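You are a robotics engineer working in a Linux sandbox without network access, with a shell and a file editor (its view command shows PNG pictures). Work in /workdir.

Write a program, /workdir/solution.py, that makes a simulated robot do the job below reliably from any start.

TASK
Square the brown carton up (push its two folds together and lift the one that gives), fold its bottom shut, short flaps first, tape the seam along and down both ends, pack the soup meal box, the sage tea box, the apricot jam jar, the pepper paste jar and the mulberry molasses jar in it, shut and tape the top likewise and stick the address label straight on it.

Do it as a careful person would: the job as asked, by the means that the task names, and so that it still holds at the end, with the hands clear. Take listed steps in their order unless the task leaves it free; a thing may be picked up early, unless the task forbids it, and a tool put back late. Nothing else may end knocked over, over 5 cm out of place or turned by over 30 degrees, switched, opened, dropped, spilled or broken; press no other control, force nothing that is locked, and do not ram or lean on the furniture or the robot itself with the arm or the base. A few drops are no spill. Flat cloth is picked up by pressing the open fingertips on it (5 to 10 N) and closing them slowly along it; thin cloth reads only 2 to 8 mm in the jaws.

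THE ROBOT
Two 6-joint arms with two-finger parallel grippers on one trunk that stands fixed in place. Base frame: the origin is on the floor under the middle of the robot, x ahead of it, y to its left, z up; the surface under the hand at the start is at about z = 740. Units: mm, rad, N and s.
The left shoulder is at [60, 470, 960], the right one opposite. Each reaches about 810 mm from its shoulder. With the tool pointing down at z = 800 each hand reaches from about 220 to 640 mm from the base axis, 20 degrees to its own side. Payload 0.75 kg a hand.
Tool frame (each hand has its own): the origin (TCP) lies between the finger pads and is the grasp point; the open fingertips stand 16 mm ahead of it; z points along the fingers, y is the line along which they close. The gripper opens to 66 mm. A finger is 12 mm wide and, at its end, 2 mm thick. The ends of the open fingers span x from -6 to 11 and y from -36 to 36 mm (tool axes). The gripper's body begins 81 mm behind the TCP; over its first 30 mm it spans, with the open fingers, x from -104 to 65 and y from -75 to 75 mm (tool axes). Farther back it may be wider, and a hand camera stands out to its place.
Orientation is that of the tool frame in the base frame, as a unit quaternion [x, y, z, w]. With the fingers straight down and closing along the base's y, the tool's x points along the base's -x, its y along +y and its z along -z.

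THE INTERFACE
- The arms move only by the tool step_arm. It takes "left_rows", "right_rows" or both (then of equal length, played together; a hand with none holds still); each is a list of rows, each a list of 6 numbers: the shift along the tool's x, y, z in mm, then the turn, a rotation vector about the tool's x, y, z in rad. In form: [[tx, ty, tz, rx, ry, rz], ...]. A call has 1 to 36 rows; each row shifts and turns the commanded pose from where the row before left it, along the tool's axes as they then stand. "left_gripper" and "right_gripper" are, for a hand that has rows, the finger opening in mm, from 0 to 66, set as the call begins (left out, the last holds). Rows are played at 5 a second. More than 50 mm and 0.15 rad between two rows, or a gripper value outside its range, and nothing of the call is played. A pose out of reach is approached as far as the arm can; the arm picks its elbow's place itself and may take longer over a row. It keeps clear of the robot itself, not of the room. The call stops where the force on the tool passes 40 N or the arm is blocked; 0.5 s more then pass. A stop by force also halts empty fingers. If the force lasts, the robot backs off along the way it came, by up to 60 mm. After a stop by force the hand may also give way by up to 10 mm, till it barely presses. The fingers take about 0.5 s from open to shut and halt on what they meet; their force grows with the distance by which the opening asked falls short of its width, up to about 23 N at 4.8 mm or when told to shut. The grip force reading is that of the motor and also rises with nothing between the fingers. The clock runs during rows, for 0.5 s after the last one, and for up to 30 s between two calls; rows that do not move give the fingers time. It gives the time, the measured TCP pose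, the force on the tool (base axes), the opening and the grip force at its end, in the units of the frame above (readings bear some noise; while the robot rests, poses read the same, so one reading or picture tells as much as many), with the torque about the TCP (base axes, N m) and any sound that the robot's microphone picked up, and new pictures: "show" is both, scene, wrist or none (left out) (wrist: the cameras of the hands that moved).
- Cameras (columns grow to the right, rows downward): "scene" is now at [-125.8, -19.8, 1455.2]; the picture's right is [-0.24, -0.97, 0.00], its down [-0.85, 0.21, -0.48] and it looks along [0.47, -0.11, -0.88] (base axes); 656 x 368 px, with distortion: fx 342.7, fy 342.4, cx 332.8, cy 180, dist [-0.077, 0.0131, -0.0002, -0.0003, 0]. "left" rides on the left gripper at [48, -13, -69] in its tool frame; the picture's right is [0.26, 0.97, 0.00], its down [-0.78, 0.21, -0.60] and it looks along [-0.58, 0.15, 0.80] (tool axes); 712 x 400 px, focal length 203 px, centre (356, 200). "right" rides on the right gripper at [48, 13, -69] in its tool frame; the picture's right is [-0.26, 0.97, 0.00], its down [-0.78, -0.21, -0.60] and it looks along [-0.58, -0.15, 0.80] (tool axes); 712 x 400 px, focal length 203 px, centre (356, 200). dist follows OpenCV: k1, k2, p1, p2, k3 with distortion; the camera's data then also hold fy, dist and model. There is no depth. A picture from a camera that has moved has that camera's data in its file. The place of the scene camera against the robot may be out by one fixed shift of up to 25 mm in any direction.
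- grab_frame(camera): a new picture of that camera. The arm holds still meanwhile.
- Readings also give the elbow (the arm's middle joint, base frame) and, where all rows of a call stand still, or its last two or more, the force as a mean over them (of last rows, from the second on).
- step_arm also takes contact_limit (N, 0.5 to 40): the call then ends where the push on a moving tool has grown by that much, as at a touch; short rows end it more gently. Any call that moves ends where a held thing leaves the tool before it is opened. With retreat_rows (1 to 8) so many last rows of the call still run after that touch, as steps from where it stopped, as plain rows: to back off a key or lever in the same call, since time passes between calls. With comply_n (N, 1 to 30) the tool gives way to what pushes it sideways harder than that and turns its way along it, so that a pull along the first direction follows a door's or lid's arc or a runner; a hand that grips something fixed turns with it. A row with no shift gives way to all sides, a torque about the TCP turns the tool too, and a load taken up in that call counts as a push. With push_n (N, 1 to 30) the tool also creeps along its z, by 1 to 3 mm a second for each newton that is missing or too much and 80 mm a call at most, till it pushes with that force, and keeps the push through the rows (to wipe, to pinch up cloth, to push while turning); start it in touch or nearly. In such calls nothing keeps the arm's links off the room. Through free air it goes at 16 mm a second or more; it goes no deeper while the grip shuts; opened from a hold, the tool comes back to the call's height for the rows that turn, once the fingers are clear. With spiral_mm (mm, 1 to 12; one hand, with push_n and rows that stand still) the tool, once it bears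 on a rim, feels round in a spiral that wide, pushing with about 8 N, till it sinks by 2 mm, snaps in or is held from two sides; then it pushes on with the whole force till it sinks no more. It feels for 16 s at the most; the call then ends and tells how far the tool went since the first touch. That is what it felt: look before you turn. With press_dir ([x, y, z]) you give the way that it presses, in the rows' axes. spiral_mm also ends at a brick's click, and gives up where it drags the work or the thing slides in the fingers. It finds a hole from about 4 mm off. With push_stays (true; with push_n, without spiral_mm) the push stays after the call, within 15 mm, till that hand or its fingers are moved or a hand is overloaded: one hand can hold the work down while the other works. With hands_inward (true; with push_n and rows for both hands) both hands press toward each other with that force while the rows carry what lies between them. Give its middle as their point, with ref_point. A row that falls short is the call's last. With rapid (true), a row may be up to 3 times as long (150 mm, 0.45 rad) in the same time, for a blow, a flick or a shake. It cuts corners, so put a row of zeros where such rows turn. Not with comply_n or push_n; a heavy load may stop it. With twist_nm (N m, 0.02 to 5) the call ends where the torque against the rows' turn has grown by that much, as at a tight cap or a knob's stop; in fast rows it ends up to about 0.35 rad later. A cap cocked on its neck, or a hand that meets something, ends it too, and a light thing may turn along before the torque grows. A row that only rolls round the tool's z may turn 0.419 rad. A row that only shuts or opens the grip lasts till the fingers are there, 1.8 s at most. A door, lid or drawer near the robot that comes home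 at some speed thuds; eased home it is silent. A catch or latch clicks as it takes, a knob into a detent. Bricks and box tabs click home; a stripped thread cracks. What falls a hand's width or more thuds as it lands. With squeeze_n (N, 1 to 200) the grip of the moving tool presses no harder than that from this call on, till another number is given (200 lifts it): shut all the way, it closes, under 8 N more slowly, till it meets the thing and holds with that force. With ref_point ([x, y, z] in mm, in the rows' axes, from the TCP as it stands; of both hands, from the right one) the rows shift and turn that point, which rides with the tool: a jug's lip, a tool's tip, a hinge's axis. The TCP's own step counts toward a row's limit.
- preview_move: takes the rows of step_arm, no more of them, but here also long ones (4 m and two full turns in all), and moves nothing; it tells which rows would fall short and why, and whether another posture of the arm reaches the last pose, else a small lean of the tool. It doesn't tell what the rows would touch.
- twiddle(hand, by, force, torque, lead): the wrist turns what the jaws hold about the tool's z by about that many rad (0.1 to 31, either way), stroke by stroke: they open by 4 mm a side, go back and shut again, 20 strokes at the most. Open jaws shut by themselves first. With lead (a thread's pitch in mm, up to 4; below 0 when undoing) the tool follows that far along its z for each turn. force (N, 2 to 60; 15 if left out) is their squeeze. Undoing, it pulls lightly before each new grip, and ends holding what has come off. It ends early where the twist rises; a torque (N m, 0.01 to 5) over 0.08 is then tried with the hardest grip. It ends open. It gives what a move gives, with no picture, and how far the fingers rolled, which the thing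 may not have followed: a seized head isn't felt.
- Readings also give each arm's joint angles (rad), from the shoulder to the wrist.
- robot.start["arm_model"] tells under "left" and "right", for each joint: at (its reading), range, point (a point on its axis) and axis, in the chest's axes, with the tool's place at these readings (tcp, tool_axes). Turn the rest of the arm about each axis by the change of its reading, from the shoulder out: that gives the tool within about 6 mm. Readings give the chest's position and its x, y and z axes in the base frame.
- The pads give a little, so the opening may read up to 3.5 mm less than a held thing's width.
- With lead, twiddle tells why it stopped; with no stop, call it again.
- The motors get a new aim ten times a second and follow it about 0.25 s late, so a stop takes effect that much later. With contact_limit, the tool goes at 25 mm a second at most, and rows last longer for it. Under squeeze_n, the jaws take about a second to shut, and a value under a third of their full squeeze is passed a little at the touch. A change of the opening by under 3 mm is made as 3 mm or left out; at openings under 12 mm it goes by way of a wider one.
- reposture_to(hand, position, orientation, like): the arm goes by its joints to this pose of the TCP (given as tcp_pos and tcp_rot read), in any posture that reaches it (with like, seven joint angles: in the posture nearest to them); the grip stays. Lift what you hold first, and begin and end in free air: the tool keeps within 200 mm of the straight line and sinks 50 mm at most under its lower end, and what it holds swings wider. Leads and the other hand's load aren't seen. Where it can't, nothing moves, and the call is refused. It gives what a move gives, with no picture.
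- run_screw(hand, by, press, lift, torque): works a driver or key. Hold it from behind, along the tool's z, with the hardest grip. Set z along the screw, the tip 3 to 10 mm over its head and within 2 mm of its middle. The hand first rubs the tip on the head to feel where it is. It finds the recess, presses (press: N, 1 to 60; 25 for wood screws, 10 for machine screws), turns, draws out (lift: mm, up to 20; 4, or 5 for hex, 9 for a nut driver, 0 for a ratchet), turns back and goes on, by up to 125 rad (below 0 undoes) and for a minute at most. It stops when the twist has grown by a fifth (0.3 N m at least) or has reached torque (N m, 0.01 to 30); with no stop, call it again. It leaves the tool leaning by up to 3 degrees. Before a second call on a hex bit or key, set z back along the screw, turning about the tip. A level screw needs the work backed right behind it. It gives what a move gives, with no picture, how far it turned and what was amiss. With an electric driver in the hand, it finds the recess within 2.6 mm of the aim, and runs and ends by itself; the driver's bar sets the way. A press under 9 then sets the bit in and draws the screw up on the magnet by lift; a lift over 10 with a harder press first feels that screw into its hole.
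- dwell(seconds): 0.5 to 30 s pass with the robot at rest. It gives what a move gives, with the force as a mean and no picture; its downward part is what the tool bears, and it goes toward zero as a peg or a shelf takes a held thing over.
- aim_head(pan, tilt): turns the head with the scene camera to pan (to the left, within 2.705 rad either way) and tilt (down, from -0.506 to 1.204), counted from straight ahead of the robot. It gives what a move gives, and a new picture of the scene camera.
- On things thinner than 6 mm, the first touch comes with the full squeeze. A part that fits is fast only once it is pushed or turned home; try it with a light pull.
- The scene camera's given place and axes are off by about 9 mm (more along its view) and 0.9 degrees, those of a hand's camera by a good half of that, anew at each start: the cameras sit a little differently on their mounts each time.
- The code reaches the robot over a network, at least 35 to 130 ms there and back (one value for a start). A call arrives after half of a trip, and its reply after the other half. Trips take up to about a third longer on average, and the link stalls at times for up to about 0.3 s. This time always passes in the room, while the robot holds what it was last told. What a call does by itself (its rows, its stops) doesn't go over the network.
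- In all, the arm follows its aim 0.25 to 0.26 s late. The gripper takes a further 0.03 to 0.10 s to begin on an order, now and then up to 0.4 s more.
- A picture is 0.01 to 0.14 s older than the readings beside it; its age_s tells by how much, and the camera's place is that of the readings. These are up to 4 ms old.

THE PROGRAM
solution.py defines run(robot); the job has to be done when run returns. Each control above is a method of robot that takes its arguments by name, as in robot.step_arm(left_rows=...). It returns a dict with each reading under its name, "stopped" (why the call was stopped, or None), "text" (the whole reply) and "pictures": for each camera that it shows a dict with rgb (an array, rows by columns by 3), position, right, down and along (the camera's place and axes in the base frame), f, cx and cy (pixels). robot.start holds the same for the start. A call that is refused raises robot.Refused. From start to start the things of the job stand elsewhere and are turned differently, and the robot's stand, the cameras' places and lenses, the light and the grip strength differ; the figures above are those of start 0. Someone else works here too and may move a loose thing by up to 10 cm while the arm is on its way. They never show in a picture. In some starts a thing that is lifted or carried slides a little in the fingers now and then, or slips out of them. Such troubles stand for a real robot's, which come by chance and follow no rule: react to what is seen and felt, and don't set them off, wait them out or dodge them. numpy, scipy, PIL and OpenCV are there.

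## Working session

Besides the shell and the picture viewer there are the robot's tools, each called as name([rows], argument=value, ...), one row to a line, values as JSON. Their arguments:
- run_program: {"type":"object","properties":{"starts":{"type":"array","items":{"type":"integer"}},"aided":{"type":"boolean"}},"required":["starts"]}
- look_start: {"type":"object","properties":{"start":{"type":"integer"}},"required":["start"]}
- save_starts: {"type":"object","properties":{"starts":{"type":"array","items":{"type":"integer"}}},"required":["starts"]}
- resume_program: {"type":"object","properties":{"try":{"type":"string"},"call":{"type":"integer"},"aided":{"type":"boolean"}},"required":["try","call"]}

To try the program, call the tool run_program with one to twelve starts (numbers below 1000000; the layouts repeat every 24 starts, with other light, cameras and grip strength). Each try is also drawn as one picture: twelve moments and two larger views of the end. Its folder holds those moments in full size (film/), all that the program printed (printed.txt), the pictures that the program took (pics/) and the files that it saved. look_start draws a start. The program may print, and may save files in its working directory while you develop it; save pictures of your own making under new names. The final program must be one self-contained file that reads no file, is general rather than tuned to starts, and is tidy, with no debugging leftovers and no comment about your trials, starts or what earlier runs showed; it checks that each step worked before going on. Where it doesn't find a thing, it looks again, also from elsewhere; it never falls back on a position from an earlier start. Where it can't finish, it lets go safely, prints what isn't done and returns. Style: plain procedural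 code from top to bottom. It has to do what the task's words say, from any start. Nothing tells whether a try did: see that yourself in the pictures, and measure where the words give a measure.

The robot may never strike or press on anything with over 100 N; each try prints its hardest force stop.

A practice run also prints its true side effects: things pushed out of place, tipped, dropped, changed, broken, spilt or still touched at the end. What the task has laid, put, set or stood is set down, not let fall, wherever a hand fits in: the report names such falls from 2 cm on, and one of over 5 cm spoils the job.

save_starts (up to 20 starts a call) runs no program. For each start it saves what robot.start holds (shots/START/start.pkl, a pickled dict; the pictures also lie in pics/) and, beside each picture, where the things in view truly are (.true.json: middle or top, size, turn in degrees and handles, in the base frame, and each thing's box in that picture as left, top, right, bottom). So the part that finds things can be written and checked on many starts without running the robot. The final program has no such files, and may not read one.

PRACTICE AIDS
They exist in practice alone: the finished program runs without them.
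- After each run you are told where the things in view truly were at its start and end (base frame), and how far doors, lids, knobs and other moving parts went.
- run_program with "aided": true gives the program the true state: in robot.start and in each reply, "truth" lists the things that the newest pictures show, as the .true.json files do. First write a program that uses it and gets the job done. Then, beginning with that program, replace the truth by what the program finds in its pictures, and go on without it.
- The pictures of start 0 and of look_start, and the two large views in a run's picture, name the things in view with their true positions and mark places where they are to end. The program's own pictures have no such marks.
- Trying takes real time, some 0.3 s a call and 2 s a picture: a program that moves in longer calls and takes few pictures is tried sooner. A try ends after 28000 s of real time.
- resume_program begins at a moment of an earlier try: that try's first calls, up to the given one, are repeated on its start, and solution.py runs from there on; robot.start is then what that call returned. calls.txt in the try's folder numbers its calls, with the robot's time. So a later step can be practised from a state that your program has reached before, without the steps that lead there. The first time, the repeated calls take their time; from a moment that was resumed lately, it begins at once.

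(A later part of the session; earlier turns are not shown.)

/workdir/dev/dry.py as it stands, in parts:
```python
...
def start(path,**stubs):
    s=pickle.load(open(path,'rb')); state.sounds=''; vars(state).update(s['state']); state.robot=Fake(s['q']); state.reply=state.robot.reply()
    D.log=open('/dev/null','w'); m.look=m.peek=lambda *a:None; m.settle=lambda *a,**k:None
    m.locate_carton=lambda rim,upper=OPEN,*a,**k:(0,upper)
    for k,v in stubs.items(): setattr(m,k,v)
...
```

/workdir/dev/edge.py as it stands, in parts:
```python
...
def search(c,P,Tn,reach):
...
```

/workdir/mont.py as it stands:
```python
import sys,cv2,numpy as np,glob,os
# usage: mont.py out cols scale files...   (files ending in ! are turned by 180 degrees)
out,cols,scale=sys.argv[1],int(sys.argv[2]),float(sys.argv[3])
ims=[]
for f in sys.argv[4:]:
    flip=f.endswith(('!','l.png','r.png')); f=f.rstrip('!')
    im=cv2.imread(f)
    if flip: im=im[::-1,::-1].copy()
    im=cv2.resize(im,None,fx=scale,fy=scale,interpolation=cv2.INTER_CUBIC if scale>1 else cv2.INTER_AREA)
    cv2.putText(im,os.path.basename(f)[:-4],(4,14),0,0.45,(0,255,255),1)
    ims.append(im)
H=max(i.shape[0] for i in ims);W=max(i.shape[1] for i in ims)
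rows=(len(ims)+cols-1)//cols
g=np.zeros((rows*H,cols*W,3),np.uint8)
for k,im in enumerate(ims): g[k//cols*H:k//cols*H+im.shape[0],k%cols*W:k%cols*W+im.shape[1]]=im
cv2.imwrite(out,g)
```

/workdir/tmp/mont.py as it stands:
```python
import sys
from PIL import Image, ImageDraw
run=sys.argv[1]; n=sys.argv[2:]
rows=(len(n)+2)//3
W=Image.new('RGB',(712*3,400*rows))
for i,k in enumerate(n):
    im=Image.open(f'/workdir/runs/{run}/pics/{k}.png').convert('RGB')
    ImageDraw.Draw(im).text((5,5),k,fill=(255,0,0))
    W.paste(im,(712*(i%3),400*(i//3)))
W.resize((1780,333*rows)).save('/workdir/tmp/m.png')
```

View /workdir/tmp/m.png

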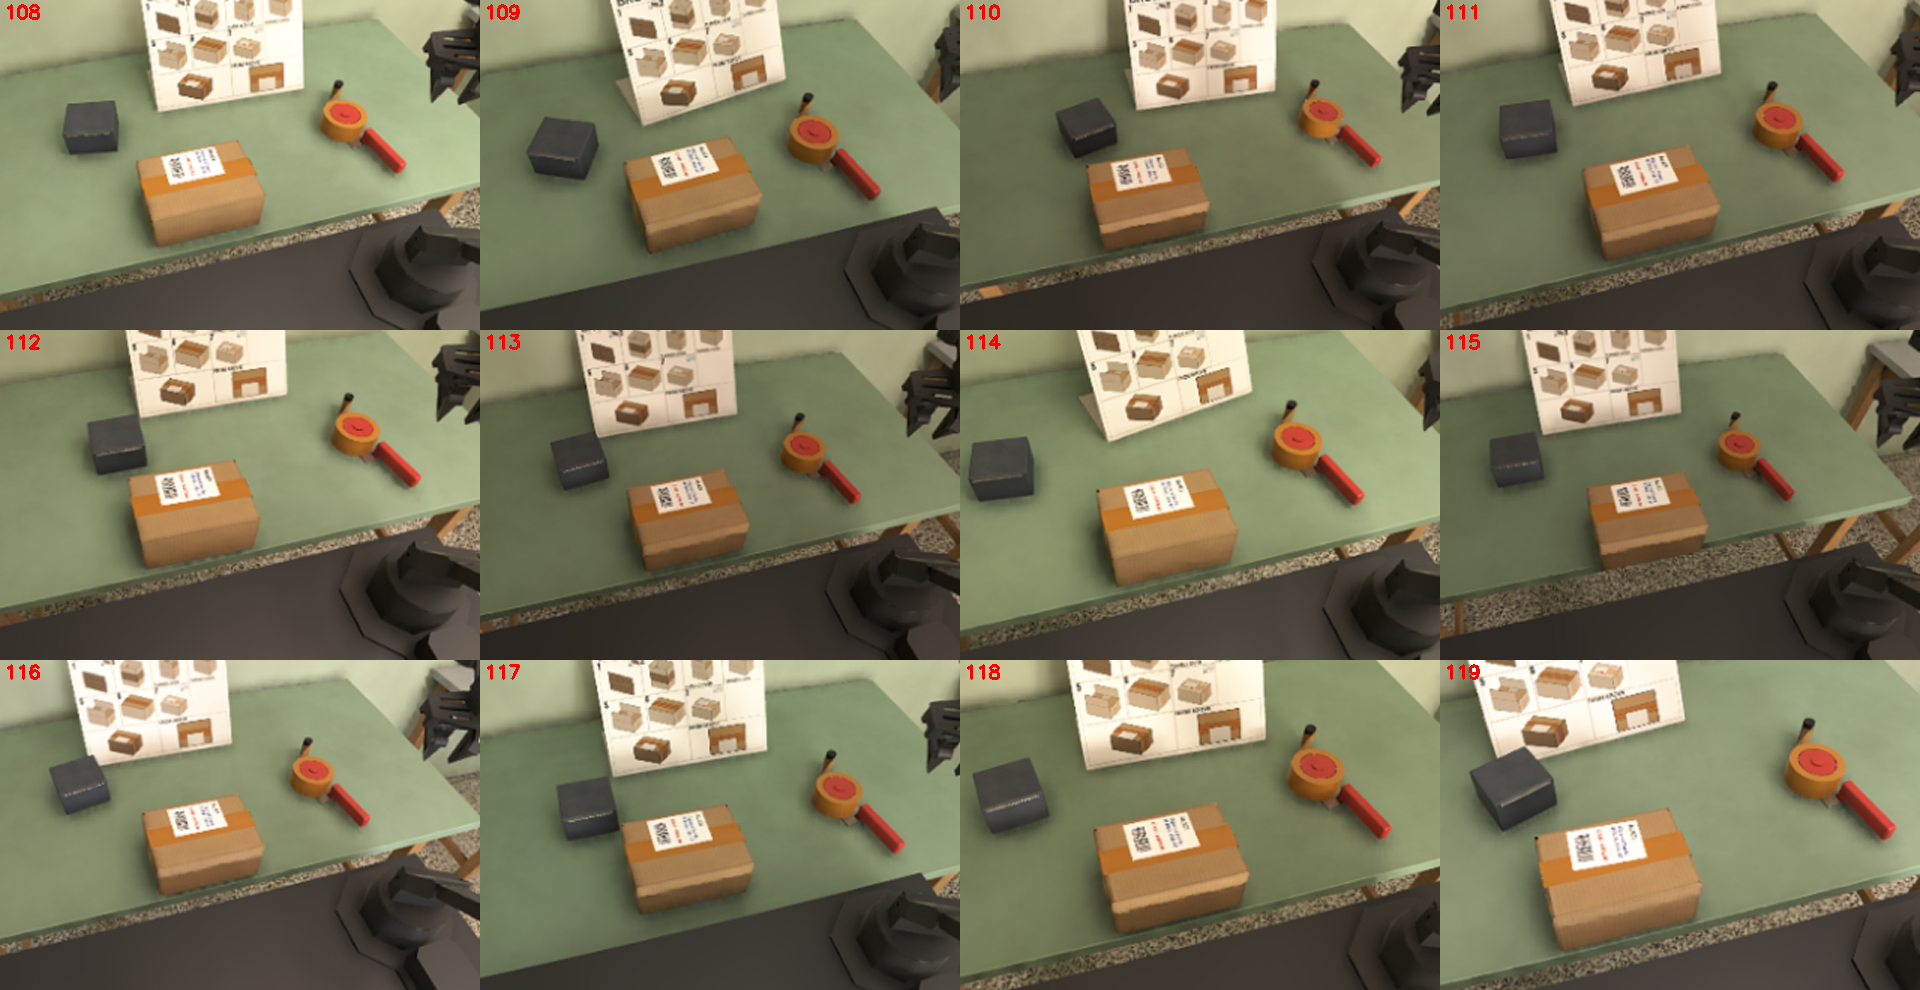

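```bash
cd /workdir; cat > tmp/ev.py <<'E'
"""evidence sheets of an unaided run: tape ends, bottom seam, contents"""
import cv2,numpy as np,glob,sys,os,re
run=sys.argv[1]; starts=list(map(int,sys.argv[2:])); rows=[]; rows2=[]
for s in starts:
    fs=sorted(glob.glob(f'/workdir/runs/{run}_start{s}/pics/*.png'),key=lambda f:int(os.path.basename(f).split('_')[0]))
    k=''.join(f.split('_')[-1][0] for f in fs)
    ends=[m.start()+2 for m in re.finditer('sslrs',k)]
    ends=[e for e in ends if 'r' in k[e-5:e-2]]
    b,t=ends[0],ends[-1]
    full=t-1-re.search('r+s+r+',k[:t-2][::-1]).end()  # before the top's taping
    R=lambda f,w=356,h=200: cv2.resize(cv2.imread(f),(w,h),interpolation=cv2.INTER_AREA)
    crop=lambda f,x,y,w=200,h=150: cv2.resize(cv2.imread(f)[y:y+h,x:x+w],(w*200//h,200),interpolation=cv2.INTER_CUBIC)
    mid=lambda f: cv2.resize(cv2.imread(f)[40:340,180:540],(240,200),interpolation=cv2.INTER_AREA)
    row=np.hstack([crop(fs[b-1],240,70),mid(fs[b]),mid(fs[b+1]),crop(fs[full-3],190,90),crop(fs[t-1],240,90),mid(fs[t]),mid(fs[t+1])])
    cv2.putText(row,str(s),(4,18),0,0.6,(0,0,255),2); rows.append(row); print(s,len(ends),k[40:])
cv2.imwrite('/workdir/tmp/e1.png',np.vstack(rows[:6]))
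if rows[6:]: cv2.imwrite('/workdir/tmp/e2.png',np.vstack(rows[6:]))
E
python3 tmp/ev.py 201 $(seq 108 119)
```

```text
108 3 rssrrrrrrsslrssssslssslssslssslssslssssssssrrssrrrrsslrssslrss
109 3 rrrrsslrssssslssslssslssslssslssssssssrrssrrrrsslrssslrss
110 2 rssrrrrsslrssssslslssslssslssslssslssssssssrrssrrrrsslrssssslsrrss
111 3 rrrsslrssssslssslssslssslssslssssssssrrssrrrrsslrssslrss
112 2 srrssrrrrsslrssssslssslssslssslssslssssssssrrssrrrrsslrssssslsrrss
113 2 srrssrrrrsslrssssslssslssslssslssslssssssssrrssrrrrsslrssslrrss
114 2 rrrsslrssssslssslssslssslssslssssssssrrssrrrrsslrssslrrss
115 3 rsslrssssslssslssslssslssslssssssssrrssrrrrsslrssslrss
116 2 rsslrssssslssslssslssslssslssssssssrrssrrrrsslrssslrrss
117 3 srrrrsslrssssslssslssslssslssslssssssssrrssrrrrsslrssslrss
118 3 rrsslrssssslssslssslssslssslssssssssrrssrrrrsslrssslrss
119 2 rrrsslrssssslssslssslssslssslssssssssrrssrrrrsslrssslsrrss
```

```bash
cd /workdir; sed -i 's/b,t=ends\[0\],ends\[-1\]/b,t=ends[0],ends[1]/' tmp/ev.py; python3 tmp/ev.py 201 $(seq 108 119) | cut -c1-6 | tr '\n' ' '
```

```text
108 3  109 3  110 2  111 3  112 2  113 2  114 2  115 3  116 2  117 3  118 3  119 2  
```

View /workdir/tmp/e1.png

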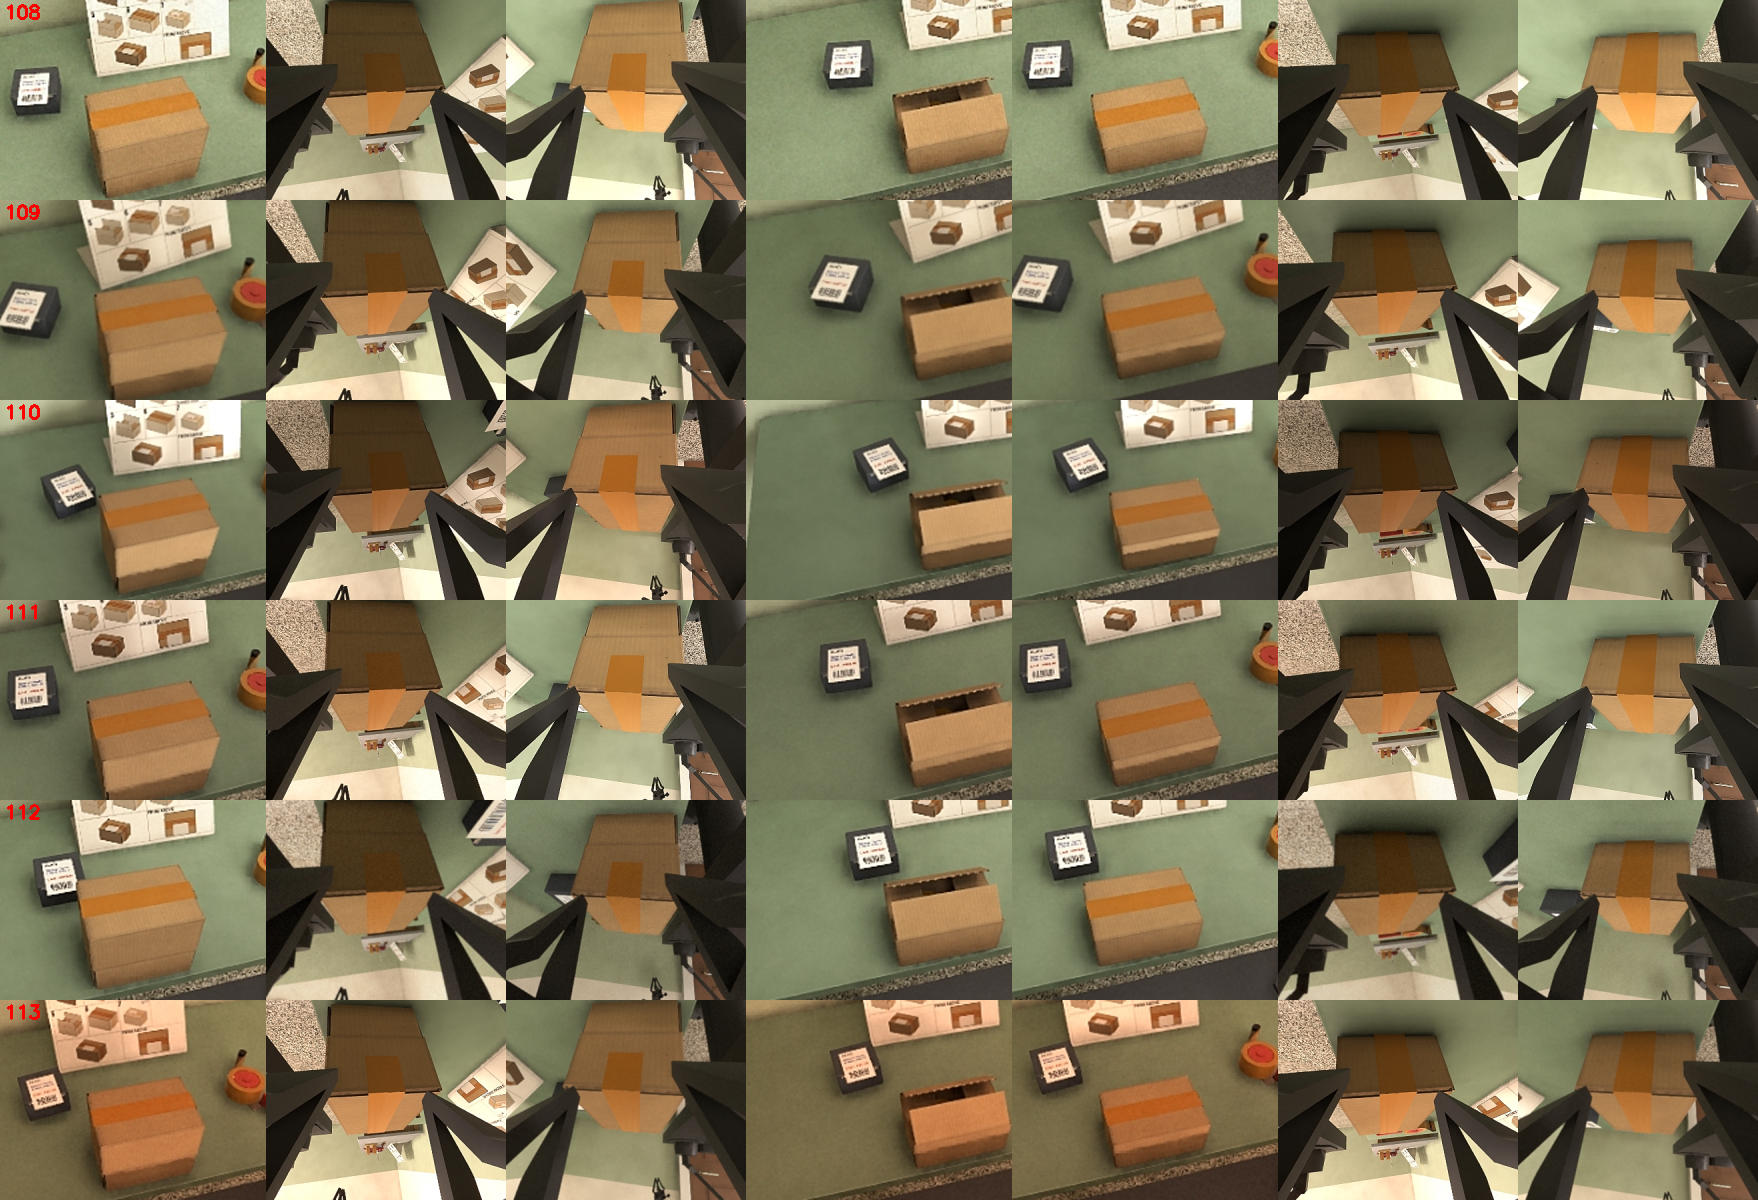

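View /workdir/tmp/e2.png

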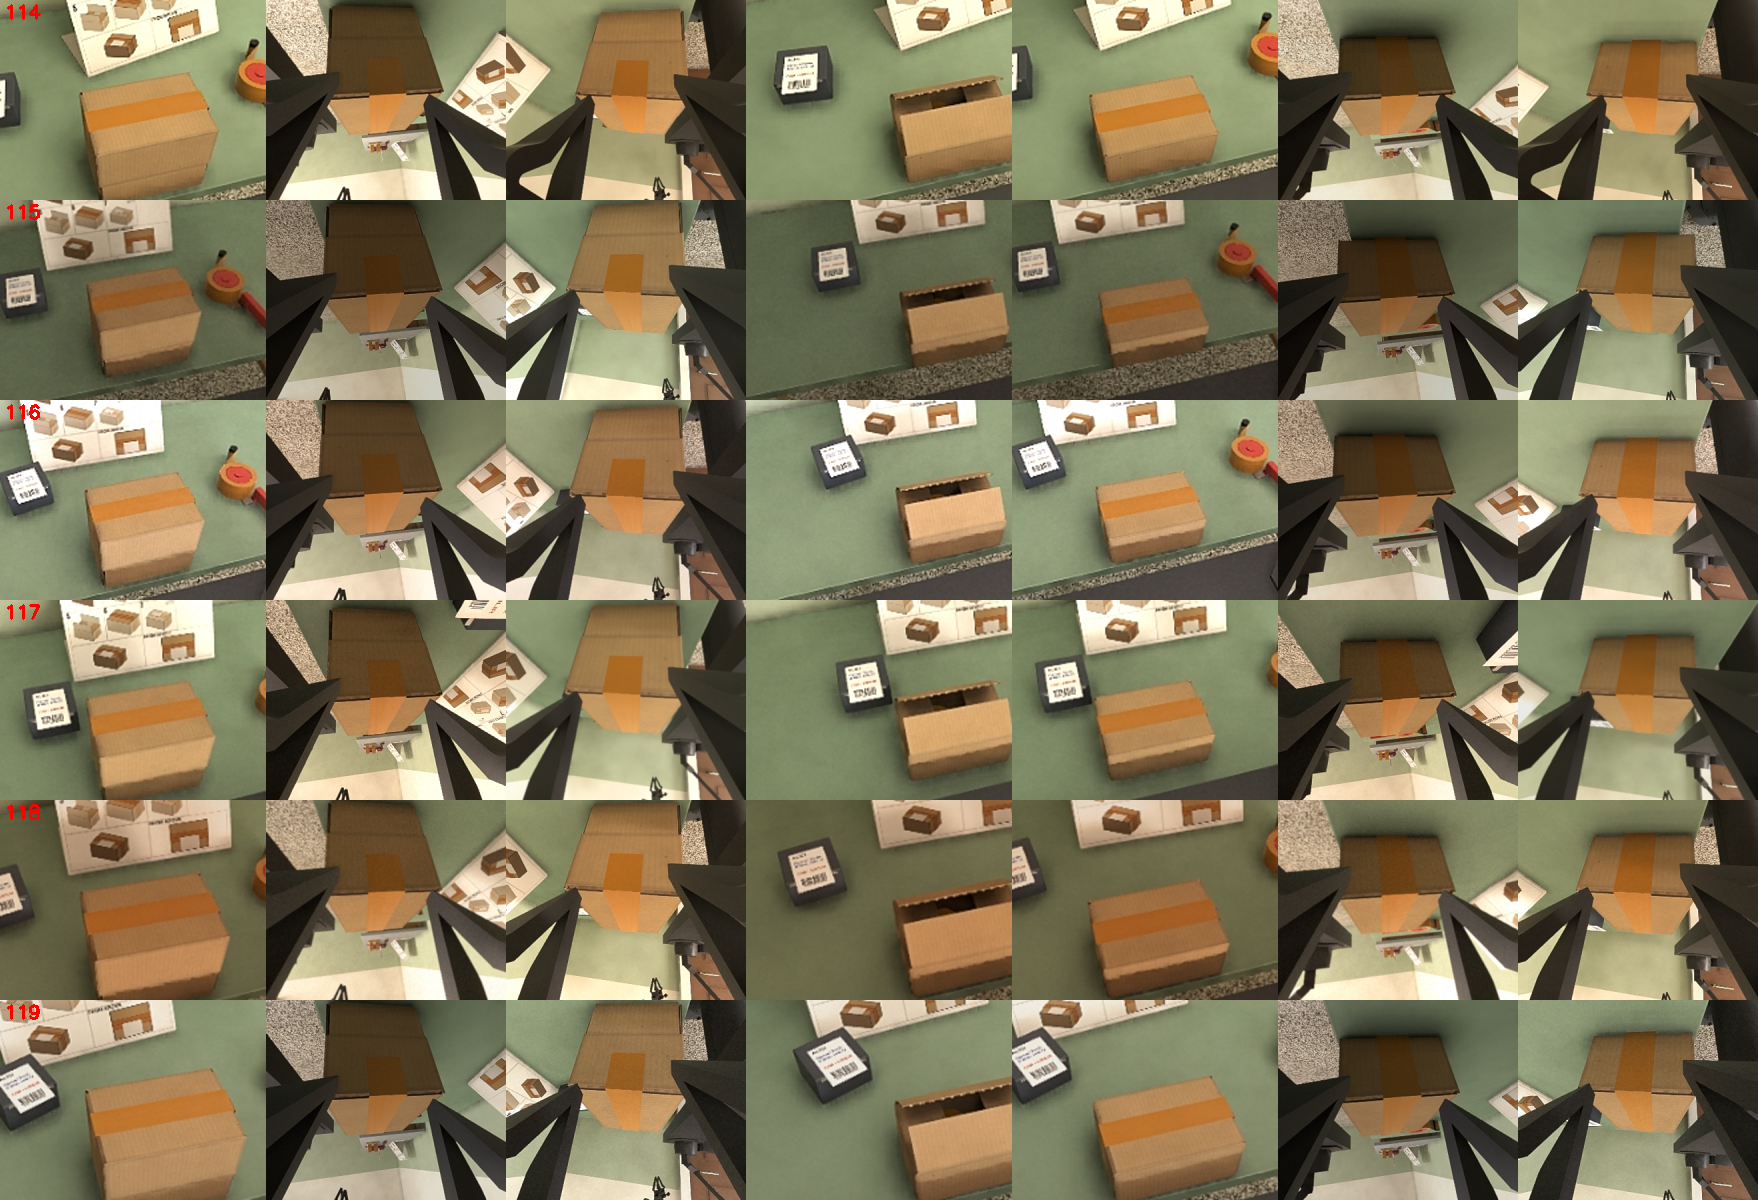

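```bash
cd /workdir; cat > tmp/ev2.py <<'E'
import cv2,numpy as np,glob,sys,os,re
run=sys.argv[1]; ims=[]
for s in map(int,sys.argv[2:]):
    fs=sorted(glob.glob(f'/workdir/runs/{run}_start{s}/pics/*.png'),key=lambda f:int(os.path.basename(f).split('_')[0]))
    k=''.join(f.split('_')[-1][0] for f in fs)
    m=list(re.finditer('ls{8,}r',k))
    f=fs[m[-1].start()+3] if m else fs[-1]
    c=cv2.resize(cv2.imread(f)[100:260,190:400],(472,360),interpolation=cv2.INTER_CUBIC); cv2.putText(c,str(s),(4,18),0,0.6,(0,0,255),2); ims.append(c)
ims+=[ims[0]*0]*(-len(ims)%4)
cv2.imwrite('/workdir/tmp/e3.png',np.vstack([np.hstack(ims[i:i+4]) for i in range(0,len(ims),4)]))
E
python3 tmp/ev2.py 201 $(seq 108 119); python3 tmp/mont.py 201_start108 307_right 311_right 322_right 327_right 333_right 342_right; cp tmp/m.png tmp/m108.png; ls runs/201_start110/pics | grep png | tr '\n' ' ' | cut -c760-1100; cmp solution.py tmp/solution_v7.py
```

```text
_scene.png 400_left.png 407_scene.png 411_left.png 423_scene.png 424_scene.png 425_scene.png 429_left.png 441_scene.png 442_scene.png 443_scene.png 447_left.png 464_scene.png 465_scene.png 466_scene.png 470_left.png 484_scene.png 485_scene.png 486_scene.png 490_left.png 503_scene.png 504_scene.png 505_scene.png 512_scene.png 513_scene.png 
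```

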